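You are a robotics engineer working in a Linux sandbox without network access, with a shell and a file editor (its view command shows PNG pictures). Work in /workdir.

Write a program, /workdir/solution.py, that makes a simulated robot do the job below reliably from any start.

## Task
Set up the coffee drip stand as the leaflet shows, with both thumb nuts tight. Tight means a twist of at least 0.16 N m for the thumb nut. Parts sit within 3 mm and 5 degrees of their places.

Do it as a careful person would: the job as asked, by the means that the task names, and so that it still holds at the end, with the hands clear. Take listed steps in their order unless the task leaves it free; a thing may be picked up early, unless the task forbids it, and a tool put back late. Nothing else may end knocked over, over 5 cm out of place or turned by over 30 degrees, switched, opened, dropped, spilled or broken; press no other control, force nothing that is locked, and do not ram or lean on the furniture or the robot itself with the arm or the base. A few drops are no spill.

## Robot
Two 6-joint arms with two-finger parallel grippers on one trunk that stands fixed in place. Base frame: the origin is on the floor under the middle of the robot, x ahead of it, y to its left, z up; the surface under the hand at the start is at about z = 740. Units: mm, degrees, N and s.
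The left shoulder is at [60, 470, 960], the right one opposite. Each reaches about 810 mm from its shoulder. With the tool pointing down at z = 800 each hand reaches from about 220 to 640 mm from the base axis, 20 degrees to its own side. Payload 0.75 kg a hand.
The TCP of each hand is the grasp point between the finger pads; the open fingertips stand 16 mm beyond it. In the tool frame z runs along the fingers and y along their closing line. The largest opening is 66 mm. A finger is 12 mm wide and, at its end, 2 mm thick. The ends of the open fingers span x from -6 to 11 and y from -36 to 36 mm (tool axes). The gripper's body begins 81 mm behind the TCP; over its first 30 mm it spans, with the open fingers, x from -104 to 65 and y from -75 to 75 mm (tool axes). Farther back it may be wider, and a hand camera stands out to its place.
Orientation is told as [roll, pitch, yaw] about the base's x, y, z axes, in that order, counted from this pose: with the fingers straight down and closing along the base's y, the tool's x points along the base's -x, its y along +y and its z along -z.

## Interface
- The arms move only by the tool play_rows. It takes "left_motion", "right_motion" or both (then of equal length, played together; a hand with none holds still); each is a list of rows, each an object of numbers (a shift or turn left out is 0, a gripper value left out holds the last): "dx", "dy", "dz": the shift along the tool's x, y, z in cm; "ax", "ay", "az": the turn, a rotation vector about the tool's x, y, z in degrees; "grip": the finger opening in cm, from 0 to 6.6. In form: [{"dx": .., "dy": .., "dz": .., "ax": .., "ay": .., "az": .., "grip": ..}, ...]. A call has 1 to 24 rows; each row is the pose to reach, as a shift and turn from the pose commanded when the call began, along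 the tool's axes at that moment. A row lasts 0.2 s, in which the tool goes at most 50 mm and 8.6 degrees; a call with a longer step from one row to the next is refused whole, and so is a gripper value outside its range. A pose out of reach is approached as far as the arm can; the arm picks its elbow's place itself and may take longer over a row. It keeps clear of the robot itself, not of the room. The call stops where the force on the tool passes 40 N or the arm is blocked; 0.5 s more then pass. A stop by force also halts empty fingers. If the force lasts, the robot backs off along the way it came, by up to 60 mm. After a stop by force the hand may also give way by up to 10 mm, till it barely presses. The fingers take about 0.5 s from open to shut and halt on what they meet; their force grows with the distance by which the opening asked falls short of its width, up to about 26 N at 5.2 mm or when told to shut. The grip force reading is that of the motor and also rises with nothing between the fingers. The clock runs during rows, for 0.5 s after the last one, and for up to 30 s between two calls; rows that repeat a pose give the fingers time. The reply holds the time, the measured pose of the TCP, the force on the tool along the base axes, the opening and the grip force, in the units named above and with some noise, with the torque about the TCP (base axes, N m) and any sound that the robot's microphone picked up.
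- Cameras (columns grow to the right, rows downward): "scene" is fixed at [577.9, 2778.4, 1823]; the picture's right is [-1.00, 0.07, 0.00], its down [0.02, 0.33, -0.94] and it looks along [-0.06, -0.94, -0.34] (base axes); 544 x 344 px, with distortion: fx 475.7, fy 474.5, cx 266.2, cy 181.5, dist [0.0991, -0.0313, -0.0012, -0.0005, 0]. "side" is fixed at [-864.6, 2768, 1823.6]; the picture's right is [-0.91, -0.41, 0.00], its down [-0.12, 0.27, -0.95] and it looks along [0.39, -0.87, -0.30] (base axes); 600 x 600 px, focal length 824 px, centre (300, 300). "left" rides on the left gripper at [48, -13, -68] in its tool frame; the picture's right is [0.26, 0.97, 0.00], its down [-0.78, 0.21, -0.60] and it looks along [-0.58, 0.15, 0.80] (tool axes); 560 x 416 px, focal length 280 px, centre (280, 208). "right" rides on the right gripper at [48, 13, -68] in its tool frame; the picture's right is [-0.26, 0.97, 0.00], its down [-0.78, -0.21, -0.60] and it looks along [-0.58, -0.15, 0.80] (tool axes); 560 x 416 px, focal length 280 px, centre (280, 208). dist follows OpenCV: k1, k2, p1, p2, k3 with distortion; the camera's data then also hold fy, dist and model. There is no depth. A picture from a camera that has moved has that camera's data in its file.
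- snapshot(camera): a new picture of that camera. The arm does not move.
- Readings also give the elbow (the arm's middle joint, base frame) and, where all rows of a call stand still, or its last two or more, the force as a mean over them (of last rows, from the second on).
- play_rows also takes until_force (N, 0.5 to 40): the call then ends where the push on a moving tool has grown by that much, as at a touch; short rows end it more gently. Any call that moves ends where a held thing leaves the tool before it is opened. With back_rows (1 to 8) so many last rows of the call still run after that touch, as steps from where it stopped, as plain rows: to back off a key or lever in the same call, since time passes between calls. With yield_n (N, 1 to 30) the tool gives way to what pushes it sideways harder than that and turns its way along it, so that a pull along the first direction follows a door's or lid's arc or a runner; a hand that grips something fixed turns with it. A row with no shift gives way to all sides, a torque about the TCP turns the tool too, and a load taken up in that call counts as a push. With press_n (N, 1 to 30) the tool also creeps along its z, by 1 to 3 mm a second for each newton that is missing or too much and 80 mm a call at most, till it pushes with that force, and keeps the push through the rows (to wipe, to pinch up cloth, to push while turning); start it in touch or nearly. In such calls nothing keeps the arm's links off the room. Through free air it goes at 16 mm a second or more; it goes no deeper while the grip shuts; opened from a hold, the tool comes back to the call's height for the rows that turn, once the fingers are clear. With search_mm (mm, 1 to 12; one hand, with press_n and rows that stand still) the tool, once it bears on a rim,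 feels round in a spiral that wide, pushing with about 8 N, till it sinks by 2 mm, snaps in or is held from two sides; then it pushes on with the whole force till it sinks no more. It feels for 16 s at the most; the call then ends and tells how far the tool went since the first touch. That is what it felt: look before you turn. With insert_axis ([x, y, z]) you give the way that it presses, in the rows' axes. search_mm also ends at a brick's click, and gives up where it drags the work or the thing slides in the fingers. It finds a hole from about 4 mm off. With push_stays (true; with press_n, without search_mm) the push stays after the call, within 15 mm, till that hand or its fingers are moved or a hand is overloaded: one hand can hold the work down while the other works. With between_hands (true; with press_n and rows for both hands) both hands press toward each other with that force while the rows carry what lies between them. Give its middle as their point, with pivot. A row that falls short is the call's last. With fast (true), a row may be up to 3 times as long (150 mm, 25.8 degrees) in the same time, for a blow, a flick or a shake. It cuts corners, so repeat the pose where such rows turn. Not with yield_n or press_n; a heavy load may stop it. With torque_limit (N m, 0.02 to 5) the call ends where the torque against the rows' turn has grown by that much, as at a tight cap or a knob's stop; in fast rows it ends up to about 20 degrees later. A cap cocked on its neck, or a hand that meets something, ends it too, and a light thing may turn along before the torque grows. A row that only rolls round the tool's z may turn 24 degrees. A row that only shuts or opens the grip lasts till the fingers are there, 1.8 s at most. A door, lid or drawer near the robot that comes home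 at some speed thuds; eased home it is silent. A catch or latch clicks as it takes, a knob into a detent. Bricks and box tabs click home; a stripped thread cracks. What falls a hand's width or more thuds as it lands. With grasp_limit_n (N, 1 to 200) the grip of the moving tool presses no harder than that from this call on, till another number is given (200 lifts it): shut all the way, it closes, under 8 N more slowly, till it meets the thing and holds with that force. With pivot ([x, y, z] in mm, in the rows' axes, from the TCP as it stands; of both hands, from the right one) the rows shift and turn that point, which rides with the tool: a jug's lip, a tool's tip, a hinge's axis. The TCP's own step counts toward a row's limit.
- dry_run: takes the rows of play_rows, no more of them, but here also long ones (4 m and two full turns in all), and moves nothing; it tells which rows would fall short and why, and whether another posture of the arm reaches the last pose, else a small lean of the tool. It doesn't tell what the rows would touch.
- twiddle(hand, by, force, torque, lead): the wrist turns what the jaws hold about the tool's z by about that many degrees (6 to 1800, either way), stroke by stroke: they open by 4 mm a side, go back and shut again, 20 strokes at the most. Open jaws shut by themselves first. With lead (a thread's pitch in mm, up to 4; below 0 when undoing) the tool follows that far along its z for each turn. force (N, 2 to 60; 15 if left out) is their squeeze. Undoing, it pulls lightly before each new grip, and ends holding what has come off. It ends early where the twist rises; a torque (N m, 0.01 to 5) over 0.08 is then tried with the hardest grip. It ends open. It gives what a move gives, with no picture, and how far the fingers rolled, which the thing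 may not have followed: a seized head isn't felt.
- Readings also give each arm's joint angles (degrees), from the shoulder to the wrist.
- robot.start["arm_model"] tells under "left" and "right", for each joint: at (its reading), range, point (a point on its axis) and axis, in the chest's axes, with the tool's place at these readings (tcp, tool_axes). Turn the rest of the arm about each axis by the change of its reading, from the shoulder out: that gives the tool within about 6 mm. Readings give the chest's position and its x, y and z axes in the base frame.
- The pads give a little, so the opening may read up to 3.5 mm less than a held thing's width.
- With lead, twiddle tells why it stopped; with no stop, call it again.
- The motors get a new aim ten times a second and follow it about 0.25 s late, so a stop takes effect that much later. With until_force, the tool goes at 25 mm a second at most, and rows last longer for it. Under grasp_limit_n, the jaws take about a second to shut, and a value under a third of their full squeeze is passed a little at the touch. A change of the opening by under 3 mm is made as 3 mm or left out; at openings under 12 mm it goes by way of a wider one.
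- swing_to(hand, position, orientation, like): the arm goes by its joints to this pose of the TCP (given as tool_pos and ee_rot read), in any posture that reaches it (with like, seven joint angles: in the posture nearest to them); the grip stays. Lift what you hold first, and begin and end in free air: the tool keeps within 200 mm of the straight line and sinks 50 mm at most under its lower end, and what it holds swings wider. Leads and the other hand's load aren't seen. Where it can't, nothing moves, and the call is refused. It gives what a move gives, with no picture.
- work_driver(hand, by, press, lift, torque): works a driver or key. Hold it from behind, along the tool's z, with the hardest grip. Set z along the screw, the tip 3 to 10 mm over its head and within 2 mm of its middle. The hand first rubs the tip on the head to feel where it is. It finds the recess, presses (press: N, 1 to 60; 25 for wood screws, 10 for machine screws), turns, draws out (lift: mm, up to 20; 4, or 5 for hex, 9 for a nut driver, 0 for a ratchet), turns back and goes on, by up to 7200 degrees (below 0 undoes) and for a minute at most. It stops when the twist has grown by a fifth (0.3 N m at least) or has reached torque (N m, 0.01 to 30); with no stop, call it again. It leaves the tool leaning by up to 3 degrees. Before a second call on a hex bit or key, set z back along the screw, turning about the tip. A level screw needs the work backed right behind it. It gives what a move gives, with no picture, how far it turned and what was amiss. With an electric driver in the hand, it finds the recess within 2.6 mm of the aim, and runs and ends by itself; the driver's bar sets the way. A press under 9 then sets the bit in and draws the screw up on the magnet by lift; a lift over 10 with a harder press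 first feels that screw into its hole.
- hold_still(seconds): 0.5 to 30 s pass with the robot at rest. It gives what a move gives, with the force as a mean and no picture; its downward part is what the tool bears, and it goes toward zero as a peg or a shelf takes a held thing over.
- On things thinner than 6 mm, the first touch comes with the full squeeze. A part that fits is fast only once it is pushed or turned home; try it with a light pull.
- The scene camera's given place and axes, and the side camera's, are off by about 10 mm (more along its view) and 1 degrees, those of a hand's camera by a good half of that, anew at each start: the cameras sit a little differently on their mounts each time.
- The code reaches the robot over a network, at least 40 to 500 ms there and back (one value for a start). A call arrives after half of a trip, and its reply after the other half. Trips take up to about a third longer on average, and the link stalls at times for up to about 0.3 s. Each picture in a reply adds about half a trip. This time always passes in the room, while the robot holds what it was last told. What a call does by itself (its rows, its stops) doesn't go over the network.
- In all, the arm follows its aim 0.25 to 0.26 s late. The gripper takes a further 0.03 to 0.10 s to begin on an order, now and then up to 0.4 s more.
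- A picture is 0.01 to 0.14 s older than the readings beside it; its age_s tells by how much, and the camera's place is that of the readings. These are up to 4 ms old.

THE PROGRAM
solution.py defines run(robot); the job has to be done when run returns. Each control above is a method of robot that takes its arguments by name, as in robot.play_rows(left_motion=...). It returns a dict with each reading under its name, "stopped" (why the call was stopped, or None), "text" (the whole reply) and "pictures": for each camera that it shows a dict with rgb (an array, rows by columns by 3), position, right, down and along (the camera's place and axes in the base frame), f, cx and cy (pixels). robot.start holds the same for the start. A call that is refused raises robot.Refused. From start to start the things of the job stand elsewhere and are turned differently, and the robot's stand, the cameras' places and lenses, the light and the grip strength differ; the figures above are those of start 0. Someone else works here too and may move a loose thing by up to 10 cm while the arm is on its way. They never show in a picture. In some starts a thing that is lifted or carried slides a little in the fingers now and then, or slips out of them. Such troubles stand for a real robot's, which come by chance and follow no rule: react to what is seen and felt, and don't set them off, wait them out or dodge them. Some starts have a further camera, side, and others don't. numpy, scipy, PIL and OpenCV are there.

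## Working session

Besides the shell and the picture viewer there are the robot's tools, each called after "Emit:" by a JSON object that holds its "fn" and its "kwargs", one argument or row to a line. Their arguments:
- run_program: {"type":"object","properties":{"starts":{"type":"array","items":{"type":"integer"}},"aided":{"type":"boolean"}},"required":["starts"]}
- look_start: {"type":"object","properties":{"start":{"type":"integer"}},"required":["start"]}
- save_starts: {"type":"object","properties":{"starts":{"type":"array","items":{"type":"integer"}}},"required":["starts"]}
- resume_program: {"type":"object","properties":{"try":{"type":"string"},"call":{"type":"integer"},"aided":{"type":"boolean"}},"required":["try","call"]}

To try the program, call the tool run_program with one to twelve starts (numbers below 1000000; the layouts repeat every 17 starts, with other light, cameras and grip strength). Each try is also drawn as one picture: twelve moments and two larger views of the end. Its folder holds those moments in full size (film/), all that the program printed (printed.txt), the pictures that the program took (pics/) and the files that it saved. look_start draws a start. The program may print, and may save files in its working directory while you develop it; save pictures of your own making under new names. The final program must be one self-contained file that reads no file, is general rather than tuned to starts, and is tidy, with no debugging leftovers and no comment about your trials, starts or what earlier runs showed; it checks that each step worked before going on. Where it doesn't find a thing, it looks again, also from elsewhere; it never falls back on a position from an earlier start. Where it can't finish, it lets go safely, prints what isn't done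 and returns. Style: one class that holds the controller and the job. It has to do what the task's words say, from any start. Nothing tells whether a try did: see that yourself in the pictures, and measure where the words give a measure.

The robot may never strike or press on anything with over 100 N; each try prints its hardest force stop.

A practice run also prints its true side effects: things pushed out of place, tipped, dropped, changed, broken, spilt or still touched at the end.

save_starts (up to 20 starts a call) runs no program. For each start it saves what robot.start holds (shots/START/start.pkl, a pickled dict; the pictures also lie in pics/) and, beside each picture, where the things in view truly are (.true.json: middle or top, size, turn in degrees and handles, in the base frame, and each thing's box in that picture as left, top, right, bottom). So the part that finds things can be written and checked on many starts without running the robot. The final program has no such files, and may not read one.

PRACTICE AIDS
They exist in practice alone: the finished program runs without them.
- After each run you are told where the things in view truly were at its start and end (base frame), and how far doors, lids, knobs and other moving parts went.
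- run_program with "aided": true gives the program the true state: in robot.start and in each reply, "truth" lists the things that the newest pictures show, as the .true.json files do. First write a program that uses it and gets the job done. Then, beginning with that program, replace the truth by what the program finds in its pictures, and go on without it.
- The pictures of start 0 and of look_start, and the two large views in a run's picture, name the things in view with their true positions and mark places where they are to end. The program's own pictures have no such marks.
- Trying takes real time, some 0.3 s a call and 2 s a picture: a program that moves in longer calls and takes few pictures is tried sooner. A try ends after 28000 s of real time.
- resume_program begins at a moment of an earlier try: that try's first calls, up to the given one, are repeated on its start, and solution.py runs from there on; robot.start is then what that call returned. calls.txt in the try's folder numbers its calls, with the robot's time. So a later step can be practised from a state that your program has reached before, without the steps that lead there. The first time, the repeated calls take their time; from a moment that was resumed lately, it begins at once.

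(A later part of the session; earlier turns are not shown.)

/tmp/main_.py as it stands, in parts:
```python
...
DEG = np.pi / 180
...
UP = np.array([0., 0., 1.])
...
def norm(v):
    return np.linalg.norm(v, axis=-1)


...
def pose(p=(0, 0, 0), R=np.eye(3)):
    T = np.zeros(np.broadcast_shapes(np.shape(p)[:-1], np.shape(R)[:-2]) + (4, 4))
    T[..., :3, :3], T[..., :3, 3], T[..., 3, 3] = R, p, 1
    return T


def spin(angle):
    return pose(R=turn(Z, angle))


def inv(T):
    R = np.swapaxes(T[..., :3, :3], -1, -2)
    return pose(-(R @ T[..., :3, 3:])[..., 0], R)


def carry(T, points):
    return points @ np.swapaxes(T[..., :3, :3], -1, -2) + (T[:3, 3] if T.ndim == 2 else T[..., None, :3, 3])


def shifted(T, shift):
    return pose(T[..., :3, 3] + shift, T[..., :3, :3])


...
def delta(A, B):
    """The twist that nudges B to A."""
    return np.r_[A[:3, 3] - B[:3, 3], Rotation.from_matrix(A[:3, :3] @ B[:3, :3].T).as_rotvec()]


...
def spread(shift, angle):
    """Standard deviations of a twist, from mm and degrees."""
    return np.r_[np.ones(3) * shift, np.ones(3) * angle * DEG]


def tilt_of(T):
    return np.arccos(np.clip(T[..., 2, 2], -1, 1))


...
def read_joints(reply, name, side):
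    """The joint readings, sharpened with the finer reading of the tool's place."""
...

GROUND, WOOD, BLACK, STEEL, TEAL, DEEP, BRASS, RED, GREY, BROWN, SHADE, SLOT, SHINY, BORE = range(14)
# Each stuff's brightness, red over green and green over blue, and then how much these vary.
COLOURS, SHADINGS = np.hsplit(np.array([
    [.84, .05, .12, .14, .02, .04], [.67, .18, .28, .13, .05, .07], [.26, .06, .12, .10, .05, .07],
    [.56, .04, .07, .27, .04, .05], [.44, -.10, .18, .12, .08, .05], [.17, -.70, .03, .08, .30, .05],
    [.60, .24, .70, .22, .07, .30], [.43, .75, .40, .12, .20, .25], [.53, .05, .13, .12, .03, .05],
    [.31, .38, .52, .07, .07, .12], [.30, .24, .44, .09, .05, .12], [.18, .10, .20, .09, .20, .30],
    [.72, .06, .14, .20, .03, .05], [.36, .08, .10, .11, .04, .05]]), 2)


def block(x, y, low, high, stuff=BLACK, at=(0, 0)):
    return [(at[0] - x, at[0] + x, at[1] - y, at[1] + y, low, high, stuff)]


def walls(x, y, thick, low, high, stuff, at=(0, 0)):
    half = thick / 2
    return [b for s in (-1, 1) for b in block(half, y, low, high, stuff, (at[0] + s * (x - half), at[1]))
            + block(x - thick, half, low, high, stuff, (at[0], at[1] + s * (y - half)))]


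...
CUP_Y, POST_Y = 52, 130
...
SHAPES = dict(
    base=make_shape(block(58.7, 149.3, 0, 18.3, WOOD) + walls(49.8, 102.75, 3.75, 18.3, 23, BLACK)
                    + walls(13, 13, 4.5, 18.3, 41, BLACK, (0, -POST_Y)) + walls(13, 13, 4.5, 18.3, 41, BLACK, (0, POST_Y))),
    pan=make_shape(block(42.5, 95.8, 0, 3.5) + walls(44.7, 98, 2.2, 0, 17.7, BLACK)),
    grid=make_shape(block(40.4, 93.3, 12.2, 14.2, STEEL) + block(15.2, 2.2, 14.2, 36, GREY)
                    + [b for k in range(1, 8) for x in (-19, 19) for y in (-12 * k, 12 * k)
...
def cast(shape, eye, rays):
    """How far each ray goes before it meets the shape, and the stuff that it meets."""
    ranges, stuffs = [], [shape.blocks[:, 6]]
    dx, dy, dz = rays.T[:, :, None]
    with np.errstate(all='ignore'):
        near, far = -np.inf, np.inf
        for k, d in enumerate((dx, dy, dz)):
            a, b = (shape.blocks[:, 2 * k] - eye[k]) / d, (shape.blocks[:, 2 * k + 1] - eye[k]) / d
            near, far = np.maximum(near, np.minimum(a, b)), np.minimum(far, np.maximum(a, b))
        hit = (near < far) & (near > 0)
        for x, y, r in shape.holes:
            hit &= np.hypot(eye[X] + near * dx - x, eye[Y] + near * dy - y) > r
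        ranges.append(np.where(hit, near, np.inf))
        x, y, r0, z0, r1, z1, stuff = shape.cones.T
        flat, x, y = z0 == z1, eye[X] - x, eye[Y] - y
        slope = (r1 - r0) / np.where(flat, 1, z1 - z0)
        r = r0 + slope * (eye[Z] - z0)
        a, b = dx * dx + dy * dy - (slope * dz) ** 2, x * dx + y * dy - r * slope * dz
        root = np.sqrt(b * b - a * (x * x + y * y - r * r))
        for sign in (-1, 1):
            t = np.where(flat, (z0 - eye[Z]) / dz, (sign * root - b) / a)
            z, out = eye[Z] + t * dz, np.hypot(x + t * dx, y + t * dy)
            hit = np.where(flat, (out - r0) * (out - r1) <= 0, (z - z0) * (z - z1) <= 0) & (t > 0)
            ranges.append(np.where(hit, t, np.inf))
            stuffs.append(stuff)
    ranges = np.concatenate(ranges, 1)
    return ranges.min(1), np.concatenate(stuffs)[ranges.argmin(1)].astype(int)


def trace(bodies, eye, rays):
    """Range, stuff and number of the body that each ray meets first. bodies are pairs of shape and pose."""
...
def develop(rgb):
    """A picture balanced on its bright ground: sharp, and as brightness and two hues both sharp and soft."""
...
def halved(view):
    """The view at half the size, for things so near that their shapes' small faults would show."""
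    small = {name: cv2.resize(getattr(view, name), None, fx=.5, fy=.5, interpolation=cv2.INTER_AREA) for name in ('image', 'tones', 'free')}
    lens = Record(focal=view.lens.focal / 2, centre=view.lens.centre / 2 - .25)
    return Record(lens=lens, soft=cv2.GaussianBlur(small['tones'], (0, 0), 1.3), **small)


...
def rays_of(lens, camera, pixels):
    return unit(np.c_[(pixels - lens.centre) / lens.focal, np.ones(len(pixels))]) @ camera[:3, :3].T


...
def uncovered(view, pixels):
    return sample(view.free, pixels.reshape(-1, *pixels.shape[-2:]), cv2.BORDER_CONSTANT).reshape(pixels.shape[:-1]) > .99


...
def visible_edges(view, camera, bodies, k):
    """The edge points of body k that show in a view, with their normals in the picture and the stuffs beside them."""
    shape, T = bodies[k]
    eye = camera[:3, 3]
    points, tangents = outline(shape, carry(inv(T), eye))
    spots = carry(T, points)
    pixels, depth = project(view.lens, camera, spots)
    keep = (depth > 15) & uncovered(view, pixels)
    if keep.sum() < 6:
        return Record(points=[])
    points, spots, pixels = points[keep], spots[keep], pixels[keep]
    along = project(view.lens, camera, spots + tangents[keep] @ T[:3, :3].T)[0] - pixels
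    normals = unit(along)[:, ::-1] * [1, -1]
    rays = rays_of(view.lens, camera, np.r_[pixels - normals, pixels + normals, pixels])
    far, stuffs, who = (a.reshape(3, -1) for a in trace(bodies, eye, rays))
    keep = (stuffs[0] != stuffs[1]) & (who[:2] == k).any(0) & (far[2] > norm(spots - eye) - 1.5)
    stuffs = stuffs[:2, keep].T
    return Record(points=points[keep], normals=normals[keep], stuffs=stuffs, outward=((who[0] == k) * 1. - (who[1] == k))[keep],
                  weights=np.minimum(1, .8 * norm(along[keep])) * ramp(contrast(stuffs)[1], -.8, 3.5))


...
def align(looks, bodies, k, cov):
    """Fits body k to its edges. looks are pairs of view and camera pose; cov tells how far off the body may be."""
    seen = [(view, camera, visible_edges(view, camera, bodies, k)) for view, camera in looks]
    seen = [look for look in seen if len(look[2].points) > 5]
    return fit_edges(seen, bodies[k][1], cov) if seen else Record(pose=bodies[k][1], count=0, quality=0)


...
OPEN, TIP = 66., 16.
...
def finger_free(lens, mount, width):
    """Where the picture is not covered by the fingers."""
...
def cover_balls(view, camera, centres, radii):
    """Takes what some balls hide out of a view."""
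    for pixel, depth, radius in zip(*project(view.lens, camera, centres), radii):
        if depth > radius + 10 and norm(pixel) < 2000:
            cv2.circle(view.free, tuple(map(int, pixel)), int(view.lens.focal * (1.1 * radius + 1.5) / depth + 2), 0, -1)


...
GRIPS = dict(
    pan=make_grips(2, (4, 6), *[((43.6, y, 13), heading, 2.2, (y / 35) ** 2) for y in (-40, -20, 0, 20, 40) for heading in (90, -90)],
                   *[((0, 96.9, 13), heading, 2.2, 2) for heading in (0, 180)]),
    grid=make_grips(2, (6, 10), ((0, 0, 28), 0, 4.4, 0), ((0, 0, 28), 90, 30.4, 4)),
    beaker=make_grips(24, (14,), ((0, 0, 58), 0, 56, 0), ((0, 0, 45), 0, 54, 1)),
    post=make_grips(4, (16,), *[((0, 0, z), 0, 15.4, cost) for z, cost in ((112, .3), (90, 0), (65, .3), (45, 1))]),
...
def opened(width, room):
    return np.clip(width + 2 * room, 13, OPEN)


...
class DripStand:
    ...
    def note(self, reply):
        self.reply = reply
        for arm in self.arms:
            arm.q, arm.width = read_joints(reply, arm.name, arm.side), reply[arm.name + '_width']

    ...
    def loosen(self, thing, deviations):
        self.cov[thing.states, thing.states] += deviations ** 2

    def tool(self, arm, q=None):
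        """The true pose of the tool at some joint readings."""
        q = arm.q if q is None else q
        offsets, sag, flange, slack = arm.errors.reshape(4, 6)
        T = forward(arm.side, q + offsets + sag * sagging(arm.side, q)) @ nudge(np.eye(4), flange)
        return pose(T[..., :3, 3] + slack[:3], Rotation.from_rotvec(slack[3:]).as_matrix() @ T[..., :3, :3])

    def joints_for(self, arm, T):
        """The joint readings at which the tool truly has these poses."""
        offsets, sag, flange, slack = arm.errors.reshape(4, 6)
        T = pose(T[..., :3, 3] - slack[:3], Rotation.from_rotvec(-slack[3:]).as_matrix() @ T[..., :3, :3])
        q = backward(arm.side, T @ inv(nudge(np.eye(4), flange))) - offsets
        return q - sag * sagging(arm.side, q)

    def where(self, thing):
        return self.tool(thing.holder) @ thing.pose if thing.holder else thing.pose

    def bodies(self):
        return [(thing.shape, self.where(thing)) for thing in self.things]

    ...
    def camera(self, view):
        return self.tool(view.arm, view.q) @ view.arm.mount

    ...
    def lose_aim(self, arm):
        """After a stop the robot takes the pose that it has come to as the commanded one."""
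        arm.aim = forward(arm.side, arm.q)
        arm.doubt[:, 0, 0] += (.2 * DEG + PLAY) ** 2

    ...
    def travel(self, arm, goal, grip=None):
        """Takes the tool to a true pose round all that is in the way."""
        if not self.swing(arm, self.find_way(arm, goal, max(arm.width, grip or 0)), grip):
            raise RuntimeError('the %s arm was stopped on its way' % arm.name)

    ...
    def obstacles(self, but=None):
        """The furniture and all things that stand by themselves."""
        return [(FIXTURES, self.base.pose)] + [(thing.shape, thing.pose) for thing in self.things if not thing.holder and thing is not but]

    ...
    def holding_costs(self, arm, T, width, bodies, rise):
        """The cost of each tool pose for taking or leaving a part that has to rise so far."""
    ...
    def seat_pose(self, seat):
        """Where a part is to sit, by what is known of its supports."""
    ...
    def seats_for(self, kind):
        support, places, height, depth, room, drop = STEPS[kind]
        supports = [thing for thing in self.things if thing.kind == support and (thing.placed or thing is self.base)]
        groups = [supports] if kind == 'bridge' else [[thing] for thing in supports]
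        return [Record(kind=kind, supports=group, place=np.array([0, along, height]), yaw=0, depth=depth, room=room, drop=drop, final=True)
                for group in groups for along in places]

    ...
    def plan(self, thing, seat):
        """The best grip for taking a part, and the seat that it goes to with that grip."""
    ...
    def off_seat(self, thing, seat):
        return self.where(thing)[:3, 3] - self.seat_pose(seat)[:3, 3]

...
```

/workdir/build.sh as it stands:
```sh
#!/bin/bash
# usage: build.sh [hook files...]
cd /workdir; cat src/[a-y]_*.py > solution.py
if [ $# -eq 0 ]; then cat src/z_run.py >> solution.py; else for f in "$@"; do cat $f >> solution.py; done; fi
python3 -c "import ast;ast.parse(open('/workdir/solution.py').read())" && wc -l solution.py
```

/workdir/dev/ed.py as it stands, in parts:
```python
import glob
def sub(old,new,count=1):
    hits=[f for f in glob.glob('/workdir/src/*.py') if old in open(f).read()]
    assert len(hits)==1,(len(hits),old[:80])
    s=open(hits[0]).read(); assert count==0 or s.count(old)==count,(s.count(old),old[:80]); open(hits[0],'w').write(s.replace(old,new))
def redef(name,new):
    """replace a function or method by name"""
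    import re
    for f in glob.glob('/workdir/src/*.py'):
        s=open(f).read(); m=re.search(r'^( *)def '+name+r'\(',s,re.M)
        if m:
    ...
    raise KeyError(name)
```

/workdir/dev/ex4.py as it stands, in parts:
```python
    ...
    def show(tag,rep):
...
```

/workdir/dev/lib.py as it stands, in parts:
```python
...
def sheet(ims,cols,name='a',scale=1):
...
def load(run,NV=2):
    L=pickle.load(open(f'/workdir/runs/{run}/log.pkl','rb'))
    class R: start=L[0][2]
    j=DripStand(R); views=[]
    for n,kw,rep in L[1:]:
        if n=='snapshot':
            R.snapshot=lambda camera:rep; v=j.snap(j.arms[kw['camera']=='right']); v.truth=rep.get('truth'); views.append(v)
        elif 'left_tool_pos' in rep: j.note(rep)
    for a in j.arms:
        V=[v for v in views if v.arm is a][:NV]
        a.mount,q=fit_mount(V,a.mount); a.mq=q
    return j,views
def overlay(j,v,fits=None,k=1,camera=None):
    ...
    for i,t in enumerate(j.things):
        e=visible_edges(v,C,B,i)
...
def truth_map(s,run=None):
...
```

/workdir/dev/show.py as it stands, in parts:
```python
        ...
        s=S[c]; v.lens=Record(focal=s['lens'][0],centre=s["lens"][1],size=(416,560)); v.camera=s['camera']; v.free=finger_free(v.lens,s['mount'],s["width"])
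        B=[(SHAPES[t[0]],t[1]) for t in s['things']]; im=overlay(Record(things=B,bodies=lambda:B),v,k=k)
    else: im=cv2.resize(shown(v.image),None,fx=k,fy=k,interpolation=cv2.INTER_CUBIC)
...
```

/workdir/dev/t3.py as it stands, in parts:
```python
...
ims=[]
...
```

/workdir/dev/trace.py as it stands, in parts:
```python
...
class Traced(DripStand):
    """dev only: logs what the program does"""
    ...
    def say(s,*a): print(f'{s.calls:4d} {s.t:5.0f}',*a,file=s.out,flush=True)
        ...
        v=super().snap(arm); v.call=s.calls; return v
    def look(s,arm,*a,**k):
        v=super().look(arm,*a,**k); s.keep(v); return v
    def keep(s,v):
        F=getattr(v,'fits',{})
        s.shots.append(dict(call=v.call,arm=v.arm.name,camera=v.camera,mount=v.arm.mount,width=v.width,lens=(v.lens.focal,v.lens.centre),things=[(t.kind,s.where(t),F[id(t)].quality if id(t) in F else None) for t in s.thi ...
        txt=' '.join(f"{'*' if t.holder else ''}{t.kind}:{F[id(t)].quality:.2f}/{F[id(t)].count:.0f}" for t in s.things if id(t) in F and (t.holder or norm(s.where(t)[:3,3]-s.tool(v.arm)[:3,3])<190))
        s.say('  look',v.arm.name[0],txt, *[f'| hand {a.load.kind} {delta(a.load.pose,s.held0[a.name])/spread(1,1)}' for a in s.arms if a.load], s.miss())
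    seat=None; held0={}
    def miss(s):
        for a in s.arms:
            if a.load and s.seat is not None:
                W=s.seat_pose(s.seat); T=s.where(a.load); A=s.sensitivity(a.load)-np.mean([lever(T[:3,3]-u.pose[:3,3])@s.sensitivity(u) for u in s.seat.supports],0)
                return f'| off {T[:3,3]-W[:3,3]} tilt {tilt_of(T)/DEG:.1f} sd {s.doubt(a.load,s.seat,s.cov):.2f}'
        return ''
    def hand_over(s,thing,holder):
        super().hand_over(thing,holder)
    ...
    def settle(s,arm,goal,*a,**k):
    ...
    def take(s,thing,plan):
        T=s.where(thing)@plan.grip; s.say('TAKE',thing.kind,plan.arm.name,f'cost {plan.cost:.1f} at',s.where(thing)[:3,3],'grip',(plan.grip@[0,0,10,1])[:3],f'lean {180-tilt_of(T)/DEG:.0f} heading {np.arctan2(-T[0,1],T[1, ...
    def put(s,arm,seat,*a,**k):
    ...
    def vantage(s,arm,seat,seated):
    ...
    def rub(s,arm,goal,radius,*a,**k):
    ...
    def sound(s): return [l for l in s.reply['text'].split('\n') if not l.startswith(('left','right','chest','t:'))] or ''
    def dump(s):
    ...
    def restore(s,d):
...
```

View /workdir/v/a.png

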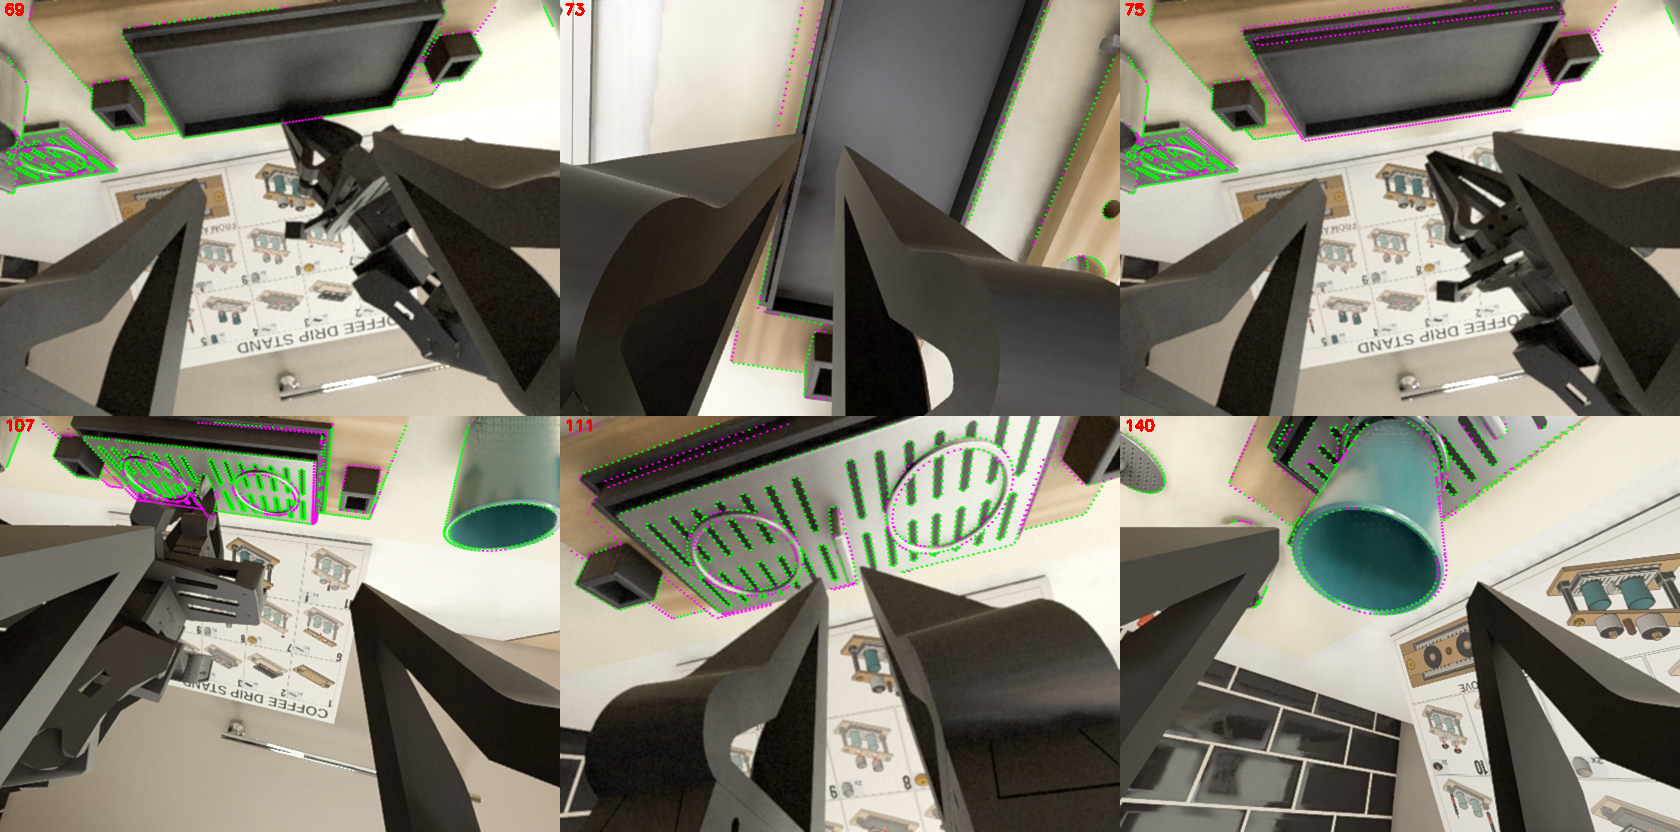

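```bash
cd /workdir; cat > dev/joints.py <<'EOF'
exec(open('/workdir/dev/lib.py').read())
run=glob.glob(f'/workdir/runs/{sys.argv[1]}*')[0]; RAW=pickle.load(open(run+'/trace.pkl','rb'))['raw']; name=sys.argv[2]; side=1 if name=='left' else -1
for k in range(int(sys.argv[3]),int(sys.argv[4])+1):
    n,kw,r=RAW[k-1]
    if name+'_tool_pos' in r and n!='snapshot':
        m=kw.get(name+'_motion')
        print(k,n[:4],len(m) if m else '',read_joints(r,name,side)/DEG,r[name+'_tool_pos'],r[name+'_ft_force'],r[name+'_ft_torque'],r[name+'_width'], {a:round(b,2) for a,b in m[-1].items()} if m else '')
EOF
python3 dev/joints.py 013 left 64 73; ls -la --time-style=full-iso runs/013*/ | cut -c24-
```

```text
65 play 4 [ 40.69  60.93  43.41  17.5   62.05 121.43] [503.7, 18.5, 793.2] [-6.3, 5.3, -0.9] [-0.04, -0.19, 0.05] 2.4 {'dx': -0.36, 'dy': -0.04, 'dz': 0.88, 'ax': -0.19, 'ay': -0.14, 'az': -0.22}
66 play 3 [ 40.69  60.92  43.52  17.16  62.13 121.54] [503.8, 19.7, 792.3] [-6.5, 5.1, -1.2] [-0.05, -0.2, 0.06] 2.4 {'dx': -0.01, 'dy': 0.0, 'dz': -0.05, 'ax': 0.03, 'ay': -0.01, 'az': -0.0}
67 play 5 [ 40.68  61.57  44.01  17.79  61.21 121.13] [502.1, 19.4, 783.4] [-5.3, 5.5, 2.3] [-0.23, -0.07, 0.07] 2.4 {'dx': -0.38, 'dy': 0.05, 'dz': 1.03, 'ax': 0.02, 'ay': 0.1, 'az': -0.0}
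68 hold  [ 40.72  61.56  44.    17.68  61.21 121.13] [502.1, 19.3, 783.5] [-4.9, 3.9, 0.5] [-0.17, -0.07, 0.07] 2.4 
70 play 1 [ 41.21  61.46  44.05  17.81  61.02 121.54] [498.5, 14.9, 784.6] [1.3, -3.4, 2.0] [0.14, 0.17, -0.06] 12.8 {'dx': 0.0, 'dy': 0.0, 'dz': 0.0, 'ax': 0.0, 'ay': 0.0, 'az': 0.0, 'grip': 1.3}
71 play 7 [ 39.89  53.28  50.31  17.79  62.94 121.13] [498.0, 33.1, 835.2] [-4.2, 3.3, 0.1] [0.05, 0.08, 0.01] 13.2 {'dx': 0.44, 'dy': 0.38, 'dz': -5.08, 'ax': -0.41, 'ay': 0.1, 'az': -0.17}
72 hold  [ 39.85  53.28  50.3   18.01  62.92 120.82] [498.0, 32.8, 835.4] [1.1, -1.6, -0.4] [0.14, 0.14, -0.05] 13.2 

nt    4096 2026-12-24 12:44:11.482312595 +0000 .
nt    4096 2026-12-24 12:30:45.562283139 +0000 ..
nt  233886 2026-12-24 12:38:11.486531487 +0000 beaker.pkl
nt  233887 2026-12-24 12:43:41.928727511 +0000 bridge.pkl
nt    6125 1970-01-01 00:00:00.000000000 +0000 calls.txt
nt    4096 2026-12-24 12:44:11.450312594 +0000 film
nt 1324429 1970-01-01 00:00:00.000000000 +0000 film.png
nt  233886 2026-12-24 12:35:40.474293918 +0000 grid.pkl
nt   11772 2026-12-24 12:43:41.928727511 +0000 log.txt
nt  233886 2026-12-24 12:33:54.599023148 +0000 pan.pkl
nt    4096 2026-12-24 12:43:41.846418566 +0000 pics
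nt  233886 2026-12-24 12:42:15.180400972 +0000 post.pkl
nt       0 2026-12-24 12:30:46.074413625 +0000 printed.txt
nt   76550 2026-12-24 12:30:45.567299836 +0000 solution.py
nt  233959 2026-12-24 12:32:33.420567897 +0000 survey.pkl
nt  714873 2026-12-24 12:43:41.934311515 +0000 trace.pkl
```

```bash
cd /workdir; python3 dev/show.py 013 73 -k 3 -c 140,0,560,416 -n 1
```

```text
(no output)
```

View /workdir/v/a.png

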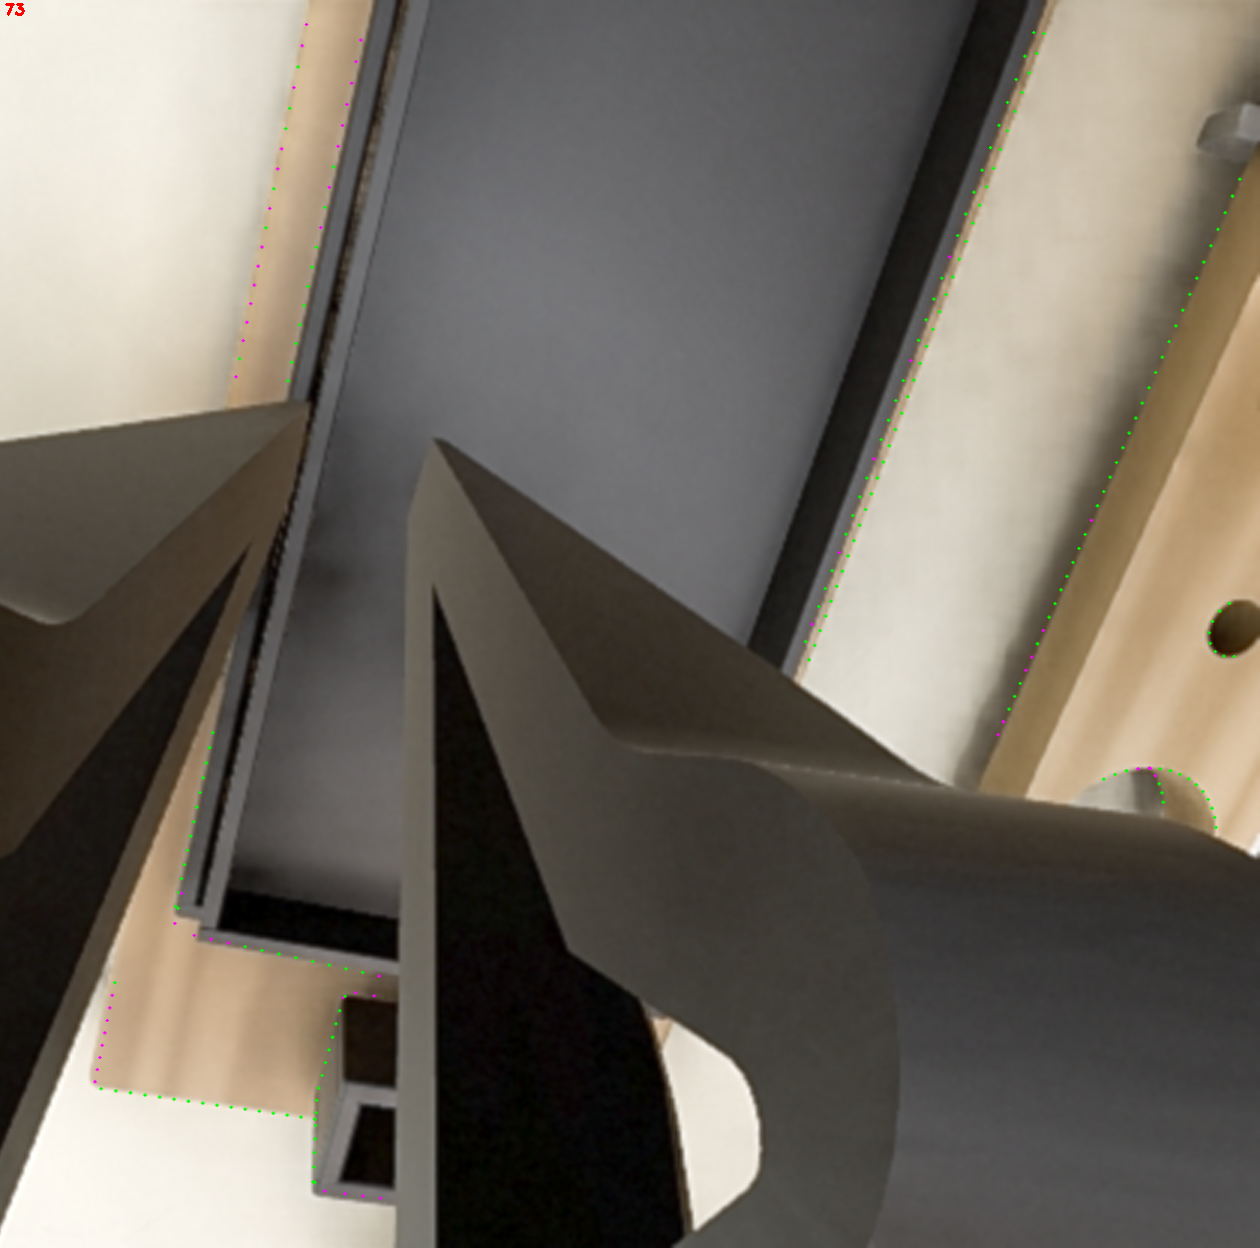

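```bash
cd /workdir; cat > /tmp/s1.py <<'EOF'
exec(open('/workdir/dev/lib.py').read())
import collections
for s in (17,21,22,23,28,29,31,33):
    j,V=truth_map(s); D=collections.defaultdict(list)
    for v in V:
        px=np.indices((560,416)).reshape(2,-1).T[::3].astype(float); px=px[uncovered(v,px)]
        rays=rays_of(v.lens,v.camera,px); B=j.bodies(); eye=v.camera[:3,3]
        far,st,who=trace(B,eye,rays); ok=who>=0
        px,rays,far,st,who=px[ok],rays[ok],far[ok],st[ok],who[ok]
        def cls(px):
            r=rays_of(v.lens,v.camera,px); f,a,w=trace(B,eye,r); return (eye+r*np.minimum(f,1e4)[:,None])[:,2],a,w
        z0=cls(px)[0]; N=[cls(px+d) for d in ([1.3,0],[-1.3,0],[0,1.3],[0,-1.3])]
        same=np.all([(n[1]==st)&(n[2]==who) for n in N],0); top=np.all([np.abs(n[0]-z0)<.02 for n in N],0)
        side=(np.abs(N[2][0]+N[3][0]-2*z0)<.1)&(np.abs(N[2][0]-z0)>.3)
        T=v.tones[px[:,1].astype(int),px[:,0].astype(int)]
        for k,t in enumerate(j.things):
            for nm,m in (('top',top),('side',side)):
                for a in (WOOD,BLACK):
                    i=same&m&(who==k)&(st==a)
                    if i.any() and t.kind in('base','pan','bridge','post'): D[(['','wood','black'][a],nm)].append(T[i])
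    print(s,*[f'{k[0]}-{k[1]} {np.median(np.concatenate(D[k]),0)}±{np.concatenate(D[k])[:,0].std():.2f}' for k in sorted(D)])
EOF
time python3 /tmp/s1.py
```

```text
Traceback (most recent call last):
  File "/tmp/s1.py", line 4, in <module>
    j,V=truth_map(s); D=collections.defaultdict(list)
        ~~~~~~~~~^^^
  File "<string>", line 50, in truth_map
  File "<string>", line 28, in load
  File "/tmp/main_.py", line 905, in snap
    self.note(self.robot.hold_still(seconds=.5))
              ^^^^^^^^^^^^^^^^^^^^^
AttributeError: type object 'R' has no attribute 'hold_still'

real	0m0.455s
user	0m0.614s
sys	0m0.044s
```

```bash
cd /workdir; python3 - <<'EOF'
s=open('dev/lib.py').read()
s=s.replace("R.snapshot=lambda camera:rep; v=","R.snapshot=lambda camera:rep; R.hold_still=lambda seconds:j.reply; v=")
open('dev/lib.py','w').write(s)
EOF
time python3 /tmp/s1.py
```

```text
Traceback (most recent call last):
  File "/tmp/s1.py", line 6, in <module>
    px=np.indices((560,416)).reshape(2,-1).T[::3].astype(float); px=px[uncovered(v,px)]
                                                                       ~~~~~~~~~^^^^^^
  File "/tmp/main_.py", line 361, in uncovered
    return sample(view.free, pixels.reshape(-1, *pixels.shape[-2:]), cv2.BORDER_CONSTANT).reshape(pixels.shape[:-1]) > .99
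           ~~~~~~^^^^^^^^^^^^^^^^^^^^^^^^^^^^^^^^^^^^^^^^^^^^^^^^^^^^^^^^^^^^^^^^^^^^^^^^
  File "/tmp/main_.py", line 357, in sample
    return cv2.remap(image, pixels[..., 0], pixels[..., 1], cv2.INTER_LINEAR, borderMode=border)
           ~~~~~~~~~^^^^^^^^^^^^^^^^^^^^^^^^^^^^^^^^^^^^^^^^^^^^^^^^^^^^^^^^^^^^^^^^^^^^^^^^^^^^
cv2.error: OpenCV(4.12.0) /io/opencv/modules/imgproc/src/imgwarp.cpp:1713: error: (-215:Assertion failed) dst.cols < SHRT_MAX && dst.rows < SHRT_MAX && src.cols < SHRT_MAX && src.rows < SHRT_MAX in function 'remap'


real	0m5.187s
user	0m6.911s
sys	0m0.809s
```

```bash
cd /workdir; sed -i 's/T\[::3\]/T[::9]/' /tmp/s1.py; time python3 /tmp/s1.py
```

```text
17 black-side [0.18 0.12 0.22]±0.10 black-top [0.36 0.04 0.09]±0.06 wood-side [0.32 0.25 0.44]±0.08 wood-top [0.66 0.17 0.26]±0.09
21 black-side [0.16 0.12 0.18]±0.09 black-top [0.35 0.05 0.08]±0.06 wood-side [0.37 0.26 0.44]±0.08 wood-top [0.69 0.16 0.25]±0.10
22 black-side [0.21 0.15 0.25]±0.09 black-top [0.32 0.08 0.1 ]±0.08 wood-side [0.38 0.26 0.46]±0.08 wood-top [0.7  0.17 0.25]±0.10
23 black-side [0.18 0.13 0.23]±0.10 black-top [0.34 0.04 0.1 ]±0.05 wood-side [0.4  0.26 0.46]±0.09 wood-top [0.72 0.16 0.24]±0.09
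28 black-side [0.16 0.13 0.21]±0.08 black-top [0.35 0.05 0.09]±0.06 wood-side [0.36 0.26 0.46]±0.09 wood-top [0.69 0.18 0.28]±0.11
29 black-side [0.17 0.14 0.2 ]±0.09 black-top [0.33 0.05 0.09]±0.06 wood-side [0.38 0.26 0.47]±0.08 wood-top [0.69 0.18 0.28]±0.10
31 black-side [0.17 0.1  0.16]±0.09 black-top [0.34 0.03 0.07]±0.06 wood-side [0.37 0.25 0.45]±0.08 wood-top [0.66 0.18 0.3 ]±0.11
33 black-side [0.21 0.09 0.2 ]±0.09 black-top [0.38 0.03 0.11]±0.07 wood-side [0.41 0.24 0.44]±0.08 wood-top [0.72 0.15 0.23]±0.10
real	0m37.979s
user	0m50.834s
sys	0m4.689s
```

```bash
cd /workdir; cat > /tmp/e2.py <<'EOF'
exec(open('/workdir/dev/ed.py').read())
sub("SHINY, BORE = range(14)","SHINY, BORE, SLATE, SOOT = range(16)")
sub("[.31, .38, .52, .07, .07, .12], [.30, .24, .44, .09, .05, .12]","[.31, .38, .52, .07, .07, .12], [.35, .25, .45, .10, .05, .12]")
sub("""[.36, .08, .10, .11, .04, .05]]), 2)
""","""[.36, .08, .10, .11, .04, .05], [.35, .05, .09, .07, .05, .07],
    [.18, .12, .21, .09, .07, .14]]), 2)
# The upright faces of a box are darker than its top.
FLANKS = np.array([{WOOD: SHADE, SLATE: SOOT}.get(stuff, stuff) for stuff in range(len(COLOURS))])
""")
sub("def block(x, y, low, high, stuff=BLACK, at=(0, 0)):","def block(x, y, low, high, stuff=SLATE, at=(0, 0)):")
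sub("""walls(49.8, 102.75, 3.75, 18.3, 23, BLACK)
                    + walls(13, 13, 4.5, 18.3, 41, BLACK, (0, -POST_Y)) + walls(13, 13, 4.5, 18.3, 41, BLACK, (0, POST_Y))),""","""walls(49.8, 102.75, 3.75, 18.3, 23, SLATE)
                    + walls(13, 13, 4.5, 18.3, 41, SLATE, (0, -POST_Y)) + walls(13, 13, 4.5, 18.3, 41, SLATE, (0, POST_Y))),""")
sub("walls(44.7, 98, 2.2, 0, 17.7, BLACK)","walls(44.7, 98, 2.2, 0, 17.7, SLATE)")
sub("""    ranges, stuffs = [], [shape.blocks[:, 6]]
""","""    ranges, stuffs, tops = [], [], shape.blocks[:, 6].astype(int)
""")
sub("""        ranges.append(np.where(hit, near, np.inf))
""","""        ranges.append(np.where(hit, near, np.inf))
        stuffs.append(np.where(near == b, tops, FLANKS[tops]))
""")
sub("""            stuffs.append(stuff)
    ranges = np.concatenate(ranges, 1)
    return ranges.min(1), np.concatenate(stuffs)[ranges.argmin(1)].astype(int)""","""            stuffs.append(np.broadcast_to(stuff.astype(int), hit.shape))
    ranges = np.concatenate(ranges, 1)
    return ranges.min(1), np.concatenate(stuffs, 1)[np.arange(len(rays)), ranges.argmin(1)]""")
sub("""    rays = rays_of(view.lens, camera, np.r_[pixels - normals, pixels + normals, pixels])
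    far, stuffs, who = (a.reshape(3, -1) for a in trace(bodies, eye, rays))
    keep = (stuffs[0] != stuffs[1]) & (who[:2] == k).any(0) & (far[2] > norm(spots - eye) - 1.5)
""","""    rays = rays_of(view.lens, camera, np.concatenate([pixels + step * normals for step in (-1, 1, 0, -3, 3)]))
    far, stuffs, who = (a.reshape(5, -1) for a in trace(bodies, eye, rays))
    narrow_crease = (FLANKS[stuffs[0]] == FLANKS[stuffs[1]]) & (stuffs[:2] != stuffs[3:]).any(0)
    keep = (stuffs[0] != stuffs[1]) & ~narrow_crease & (who[:2] == k).any(0) & (far[2] > norm(spots - eye) - 1.5)
""")
EOF
python3 /tmp/e2.py
cat > dev/refit.py <<'EOF'
exec(open('/workdir/dev/lib.py').read())
def shots(no):
    run=glob.glob(f'/workdir/runs/{no}*')[0]; D=pickle.load(open(run+'/trace.pkl','rb')); S={s['call']:s for s in D['shots']}
    C=[k+1 for k,r in enumerate(D['raw']) if r[0]=='snapshot']
    PIC=dict(zip(C[::-1],sorted(glob.glob(run+'/pics/*.png'),key=lambda f:-int(os.path.basename(f).split('_')[0]))))
    def get(c):
        s=S[c]; v=develop(np.array(Image.open(PIC[c]).convert('RGB'))); v.lens=Record(focal=s['lens'][0],centre=s["lens"][1],size=(416,560)); v.camera=s['camera']; v.free=finger_free(v.lens,s['mount'],s["width"])
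        if s.get('other') is not None: cover_balls(v,v.camera,*s['other'][:2])
        return v,[(SHAPES[t[0]],t[1]) for t in s['things']],[t[0] for t in s['things']]
    return S,get
def refit(v,B,k,sd,half=None):
    near=norm(carry(B[k][1],B[k][0].middle)-v.camera[:3,3])<125 if half is None else half
    f=align([(halved(v) if near else v,v.camera)],B,k,np.diag(sd**2)); B[k]=(B[k][0],f.pose); return f
EOF
cat > /tmp/s2.py <<'EOF'
exec(open('/workdir/dev/refit.py').read())
S,get=shots('013'); ims=[]
for c in (69,73,75,111):
  for half in (None,False):
    v,B,K=get(c); p=K.index('pan'); f=refit(v,B,0,spread(.7,.2),half)
    B[p]=(B[p][0],B[0][1]@pose([0,0,18.3])@spin(0))
    g=refit(v,B,p,spread([1.5,1.5,1.5],[1.5,1.5,1]),half)
    print(c,half,f'{f.quality:.2f}/{f.count:.0f} {g.quality:.2f}/{g.count:.0f}',delta(inv(B[0][1])@g.pose,pose([0,0,18.3]))/spread(1,1))
  ims.append(overlay(Record(things=B,bodies=lambda:B),v))
sheet(ims,2)
EOF
python3 /tmp/s2.py; cat dev/t3.py
```

```text
69 None 0.70/364 0.60/280 [-1.45 -0.56  0.19 -0.02 -0.64 -0.09]
69 False 0.70/364 0.60/280 [-1.45 -0.56  0.19 -0.02 -0.64 -0.09]
73 None 0.65/151 0.79/175 [-1.16  1.1  -0.93  0.22  0.48 -0.02]
73 False 0.65/151 0.79/175 [-1.16  1.1  -0.93  0.22  0.48 -0.02]
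75 None 0.69/357 0.63/279 [-1.37  0.07 -0.17 -0.14 -0.5  -0.11]
75 False 0.69/357 0.63/279 [-1.37  0.07 -0.17 -0.14 -0.5  -0.11]
111 None 0.49/232 0.68/109 [ 0.31  0.41 -0.44  0.03 -0.41  0.  ]
111 False 0.49/232 0.68/109 [ 0.31  0.41 -0.44  0.03 -0.41  0.  ]
exec(open('/workdir/dev/lib.py').read())
def centre(t): return carry(t.pose,UP*t.shape.high[2]/2)
ims=[]
for s in [int(a) for a in sys.argv[1:]] or (21,22,23,28,29,31,33,17):
    j,V=load(f'008_start{s}'); t0=time.time()
    for v in V: j.absorb(v)
    f=j.find('base',V[:1],np.array([[330,-330],[760,280]]),looks=1)
    b=j.add_thing('base',pose([*f[0].pose[:2,3],748],turn(Z,0)),spread([12,12,.1],[.02,.02,1.5])); out=[f'base q{f[0].quality:.2f}']
    for v in V: j.absorb(v)
    for kind,n in COUNTS.items():
        t1=time.time(); F=j.find(kind,V,b.pose[:2,3]+np.array([[-240,-520],[290,520]]),n)
        new=[j.add_thing(kind,f.pose,spread(2,[3,3,2 if kind in('pan','grid','bridge','post') else .01])) for f in F]
        for t,f in zip(new,F): t.q=f.quality
        if len(F)<n: out.append(f'MISSING {kind}')
        for v in V: j.absorb(v,new)
    for v in V: j.absorb(v)
    W=pose([*BASES[s%17],748])@inv(b.pose); L=layout(s)
    for t in j.things[1:]:
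        c=carry(W,centre(t)); g=min((l for l in L if l['kind']==t.kind),key=lambda l:norm(l['centre']-c)); e=c-g['centre']; dt=tilt_of(t.pose)/DEG-g['tilt']
        out.append(f"{t.kind}:{t.q:.2f}"+(f"[{e.round(1)} t{tilt_of(t.pose)/DEG:.0f}/{g['tilt']}]" if norm(e)>2.2 or abs(dt)>4 else ''))
    print(s,f'{time.time()-t0:.0f}s',delta(b.pose,pose([*BASES[s%17],748]))/spread(1,1),*out)
    ims+=[overlay(j,v)[:260] for v in(V[2],V[4],V[9],V[11])]
sheet(ims[:8],2)
```

View /workdir/v/a.png

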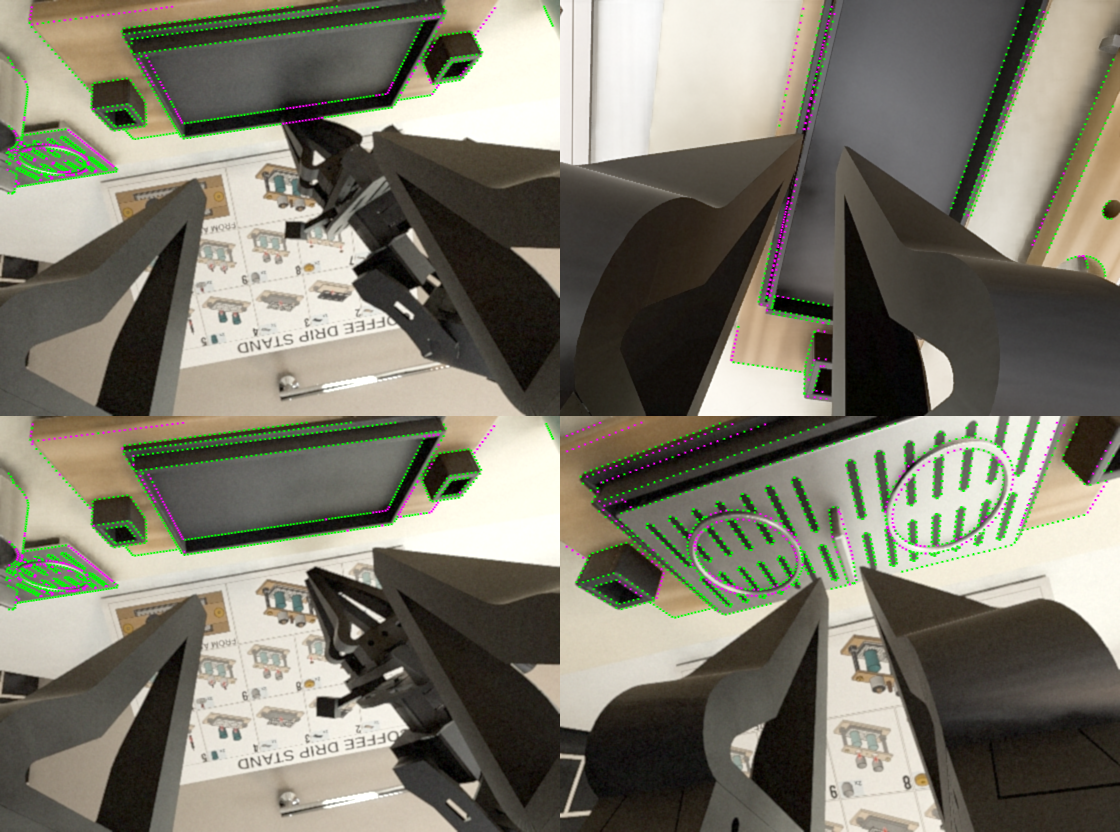

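```bash
cd /workdir; sed -i 's/,looks=1)/)/' dev/t3.py; python3 dev/t3.py 2>&1 | cut -c1-420
```

```text
21 15s [ 6.96 -5.44 -0.01  0.    0.01 -0.72] base q0.82 bridge:0.69 pan:0.90 grid:0.79 lid:0.83 lid:0.74 beaker:0.71 beaker:0.63 post:0.64 post:0.58 brush:0.58 disc:0.77 disc:0.75 cup:0.58[[ 0.3  1.1 -2.2] t2/0] cup:0.57 nut:0.86 nut:0.74[[-1.1 -2.6  6.1] t90/90]
22 11s [-3.78  2.01 -0.   -0.    0.01  0.27] base q0.80 bridge:0.60 pan:0.93[[ 1.   1.8 -1.5] t3/4] grid:0.75 lid:0.81 lid:0.75[[ 0.2  1.  -2.8] t3/0] beaker:0.70[[-0.2  1.7 -2.2] t0/0] beaker:0.69 post:0.67[[ 0.4  1.5 -2.3] t0/0] post:0.64 brush:0.66 disc:0.81 disc:0.76 cup:0.54[[ 1.2  0.5 -3.3] t1/0] cup:0.46[[ 0.8  0.5 -2.4] t2/0] nut:0.76 nut:0.67[[ 0.2  0.4 -2.2] t15/11]
23 14s [-1.83  2.45  0.02 -0.01  0.    0.24] base q0.75 bridge:0.73 pan:0.75 grid:0.61[[ -7.6 -10.3   0.5] t3/3] lid:0.90 lid:0.79 beaker:0.81 beaker:0.79 post:0.67 post:0.62 brush:0.65 disc:0.78 disc:0.77 cup:0.61 cup:0.59 nut:0.86 nut:0.74
28 17s [-4.35 -4.26  0.01 -0.    0.   -0.61] base q0.79 bridge:0.50 pan:0.93 grid:0.69[[-0.9 -1.   2.3] t2/3] lid:0.80 lid:0.58 beaker:0.70 beaker:0.62 post:0.62 post:0.61 brush:0.63 disc:0.73 disc:0.57 cup:0.50 cup:0.49 nut:0.86[[-0.7  0.  -0.6] t4/0] nut:0.82
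29 18s [ 3.42 -4.64  0.01  0.   -0.   -0.44] base q0.68 bridge:0.71 pan:0.85 grid:0.77 lid:0.83 lid:0.76 beaker:0.57 beaker:0.57 post:0.61 post:0.57 brush:0.59[[-0.  -0.8 -2.6] t1/0] disc:0.81 disc:0.71 cup:0.58 cup:0.56 nut:0.78 nut:0.63
31 12s [ 4.4   3.21 -0.01 -0.01  0.01  0.42] base q0.81 bridge:0.74 pan:0.93 grid:0.71 lid:0.78 lid:0.63 beaker:0.73 beaker:0.66 post:0.64 post:0.63 brush:0.53 disc:0.76 disc:0.73 cup:0.51 cup:0.43 nut:0.84[[-0.   0.4 -0.7] t5/0] nut:0.65[[-0.6  0.4 -0.1] t5/0]
33 17s [ 3.96  4.13  0.   -0.   -0.    0.39] base q0.65 bridge:0.69 pan:0.91 grid:0.77 lid:0.89 lid:0.71 beaker:0.56 beaker:0.54 post:0.59[[ 0.1  1.6 -2.3] t0/0] post:0.58 brush:0.60 disc:0.79 disc:0.77[[  86.3 -233.5   -0.5] t1/0] cup:0.64 cup:0.60 nut:0.72 nut:0.61[[-3.2  1.3  1.2] t20/46]
17 12s [ 6.27 -0.91  0.   -0.    0.   -0.27] base q0.91 bridge:0.67 pan:0.95 grid:0.75 lid:0.84[[ 0.3 -0.2 -2.2] t0/0] lid:0.77 beaker:0.71 beaker:0.64 post:0.63 post:0.62 brush:0.61[[ 0.2 -0.8 -2.4] t1/0] disc:0.78[[ 0.7 -0.7 -2. ] t1/0] disc:0.63 cup:0.62[[ 0.8  0.  -2.4] t2/0] cup:0.54 nut:0.85 nut:0.83
```

```bash
cd /workdir; python3 - <<'EOF'
s=open('/workdir/dev/trace.py').read()
s=s.replace("""if id(t) in F and (t.holder or norm(s.where(t)[:3,3]-s.tool(v.arm)[:3,3])<190))""","""if id(t) in F and (t.holder or t is s.base or t is s.focus or (s.seat and any(t is u for u in s.seat.supports))))""")
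s=s.replace("{t.kind}:{F[id(t)].quality:.2f}","{t.kind[:4]}:{F[id(t)].quality:.2f}")
s=s.replace("seat=None; held0={}","seat=None; focus=None; held0={}")
s=s.replace("""        T=s.where(thing)@plan.grip; s.say('TAKE'""","""        s.focus=thing; T=s.where(thing)@plan.grip; s.say('TAKE'""")
s=s.replace("width=v.width,lens=","width=v.width,other=v.other_arm,lens=")
open('/workdir/dev/trace.py','w').write(s)
s=open('/workdir/dev/show.py').read()
s=s.replace("""        B=[(SHAPES""","""        if s.get('other') is not None: cover_balls(v,v.camera,*s['other'][:2])
        B=[(SHAPES""")
open('/workdir/dev/show.py','w').write(s)
EOF
cat > dev/hook5.py <<'EOF'
def run(robot):
    j=Traced(robot)
    try:
        j.restore(pickle.load(open('/workdir/runs/013_start37/bridge.pkl','rb')))
        arm,helper=j.arms
        seat=max(j.seats_for('nut'),key=lambda s:j.seat_pose(s)[1,3])
        p,nut=min([(j.plan(t,seat),t) for t in j.things if t.kind=='nut'],key=lambda x:x[0].cost)
        j.take(nut,p); j.seat=seat
        spins=GRIPS['nut'].spins
        cost=j.holding_costs(arm,j.seat_pose(seat)@spins@inv(nut.pose),opened(arm.width,3.5),j.obstacles(),24)
        cost+=np.abs(j.joints_for(arm,j.seat_pose(seat)@spins@inv(nut.pose))[:,5])
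        tb=spins[cost.argmin()]
        goal=lambda h:shifted(j.seat_pose(seat)@tb,h*UP)@inv(nut.pose)
        j.travel(arm,goal(40)); j.settle(arm,goal(26),4); j.look(arm)
        for _ in range(2):
            T,left=j.vantage(helper,seat,goal(0)); j.travel(helper,T,OPEN); j.look(helper)
        j.settle(arm,goal(16),.6); j.look(helper)
        j.rub(arm,goal(7),0); j.look(helper)
        j.rub(arm,goal(6),1.5); j.look(helper)
        for k in range(7):
            rep=j.robot.twiddle(hand='left',by=360,force=12,lead=1.,torque=.2); j.note(rep); j.lose_aim(arm)
            if nut.holder: j.hand_over(nut,None)
            j.loosen(nut,spread([.5,.5,2],[1,1,0.01])); j.look(helper)
            j.say('TW',j.sound(),j.tool(arm)[:3,3]-j.seat_pose(seat)[:3,3],'nut',j.off_seat(nut,seat),f'tilt {tilt_of(nut.pose)/DEG:.1f}',rep['left_ft_torque'],rep['left_ft_force'],arm.width)
    except Exception: j.say(traceback.format_exc()); print(traceback.format_exc()[-300:])
    finally: j.dump()
EOF
./build.sh dev/trace.py dev/hook5.py
```

```text
1455 solution.py
```

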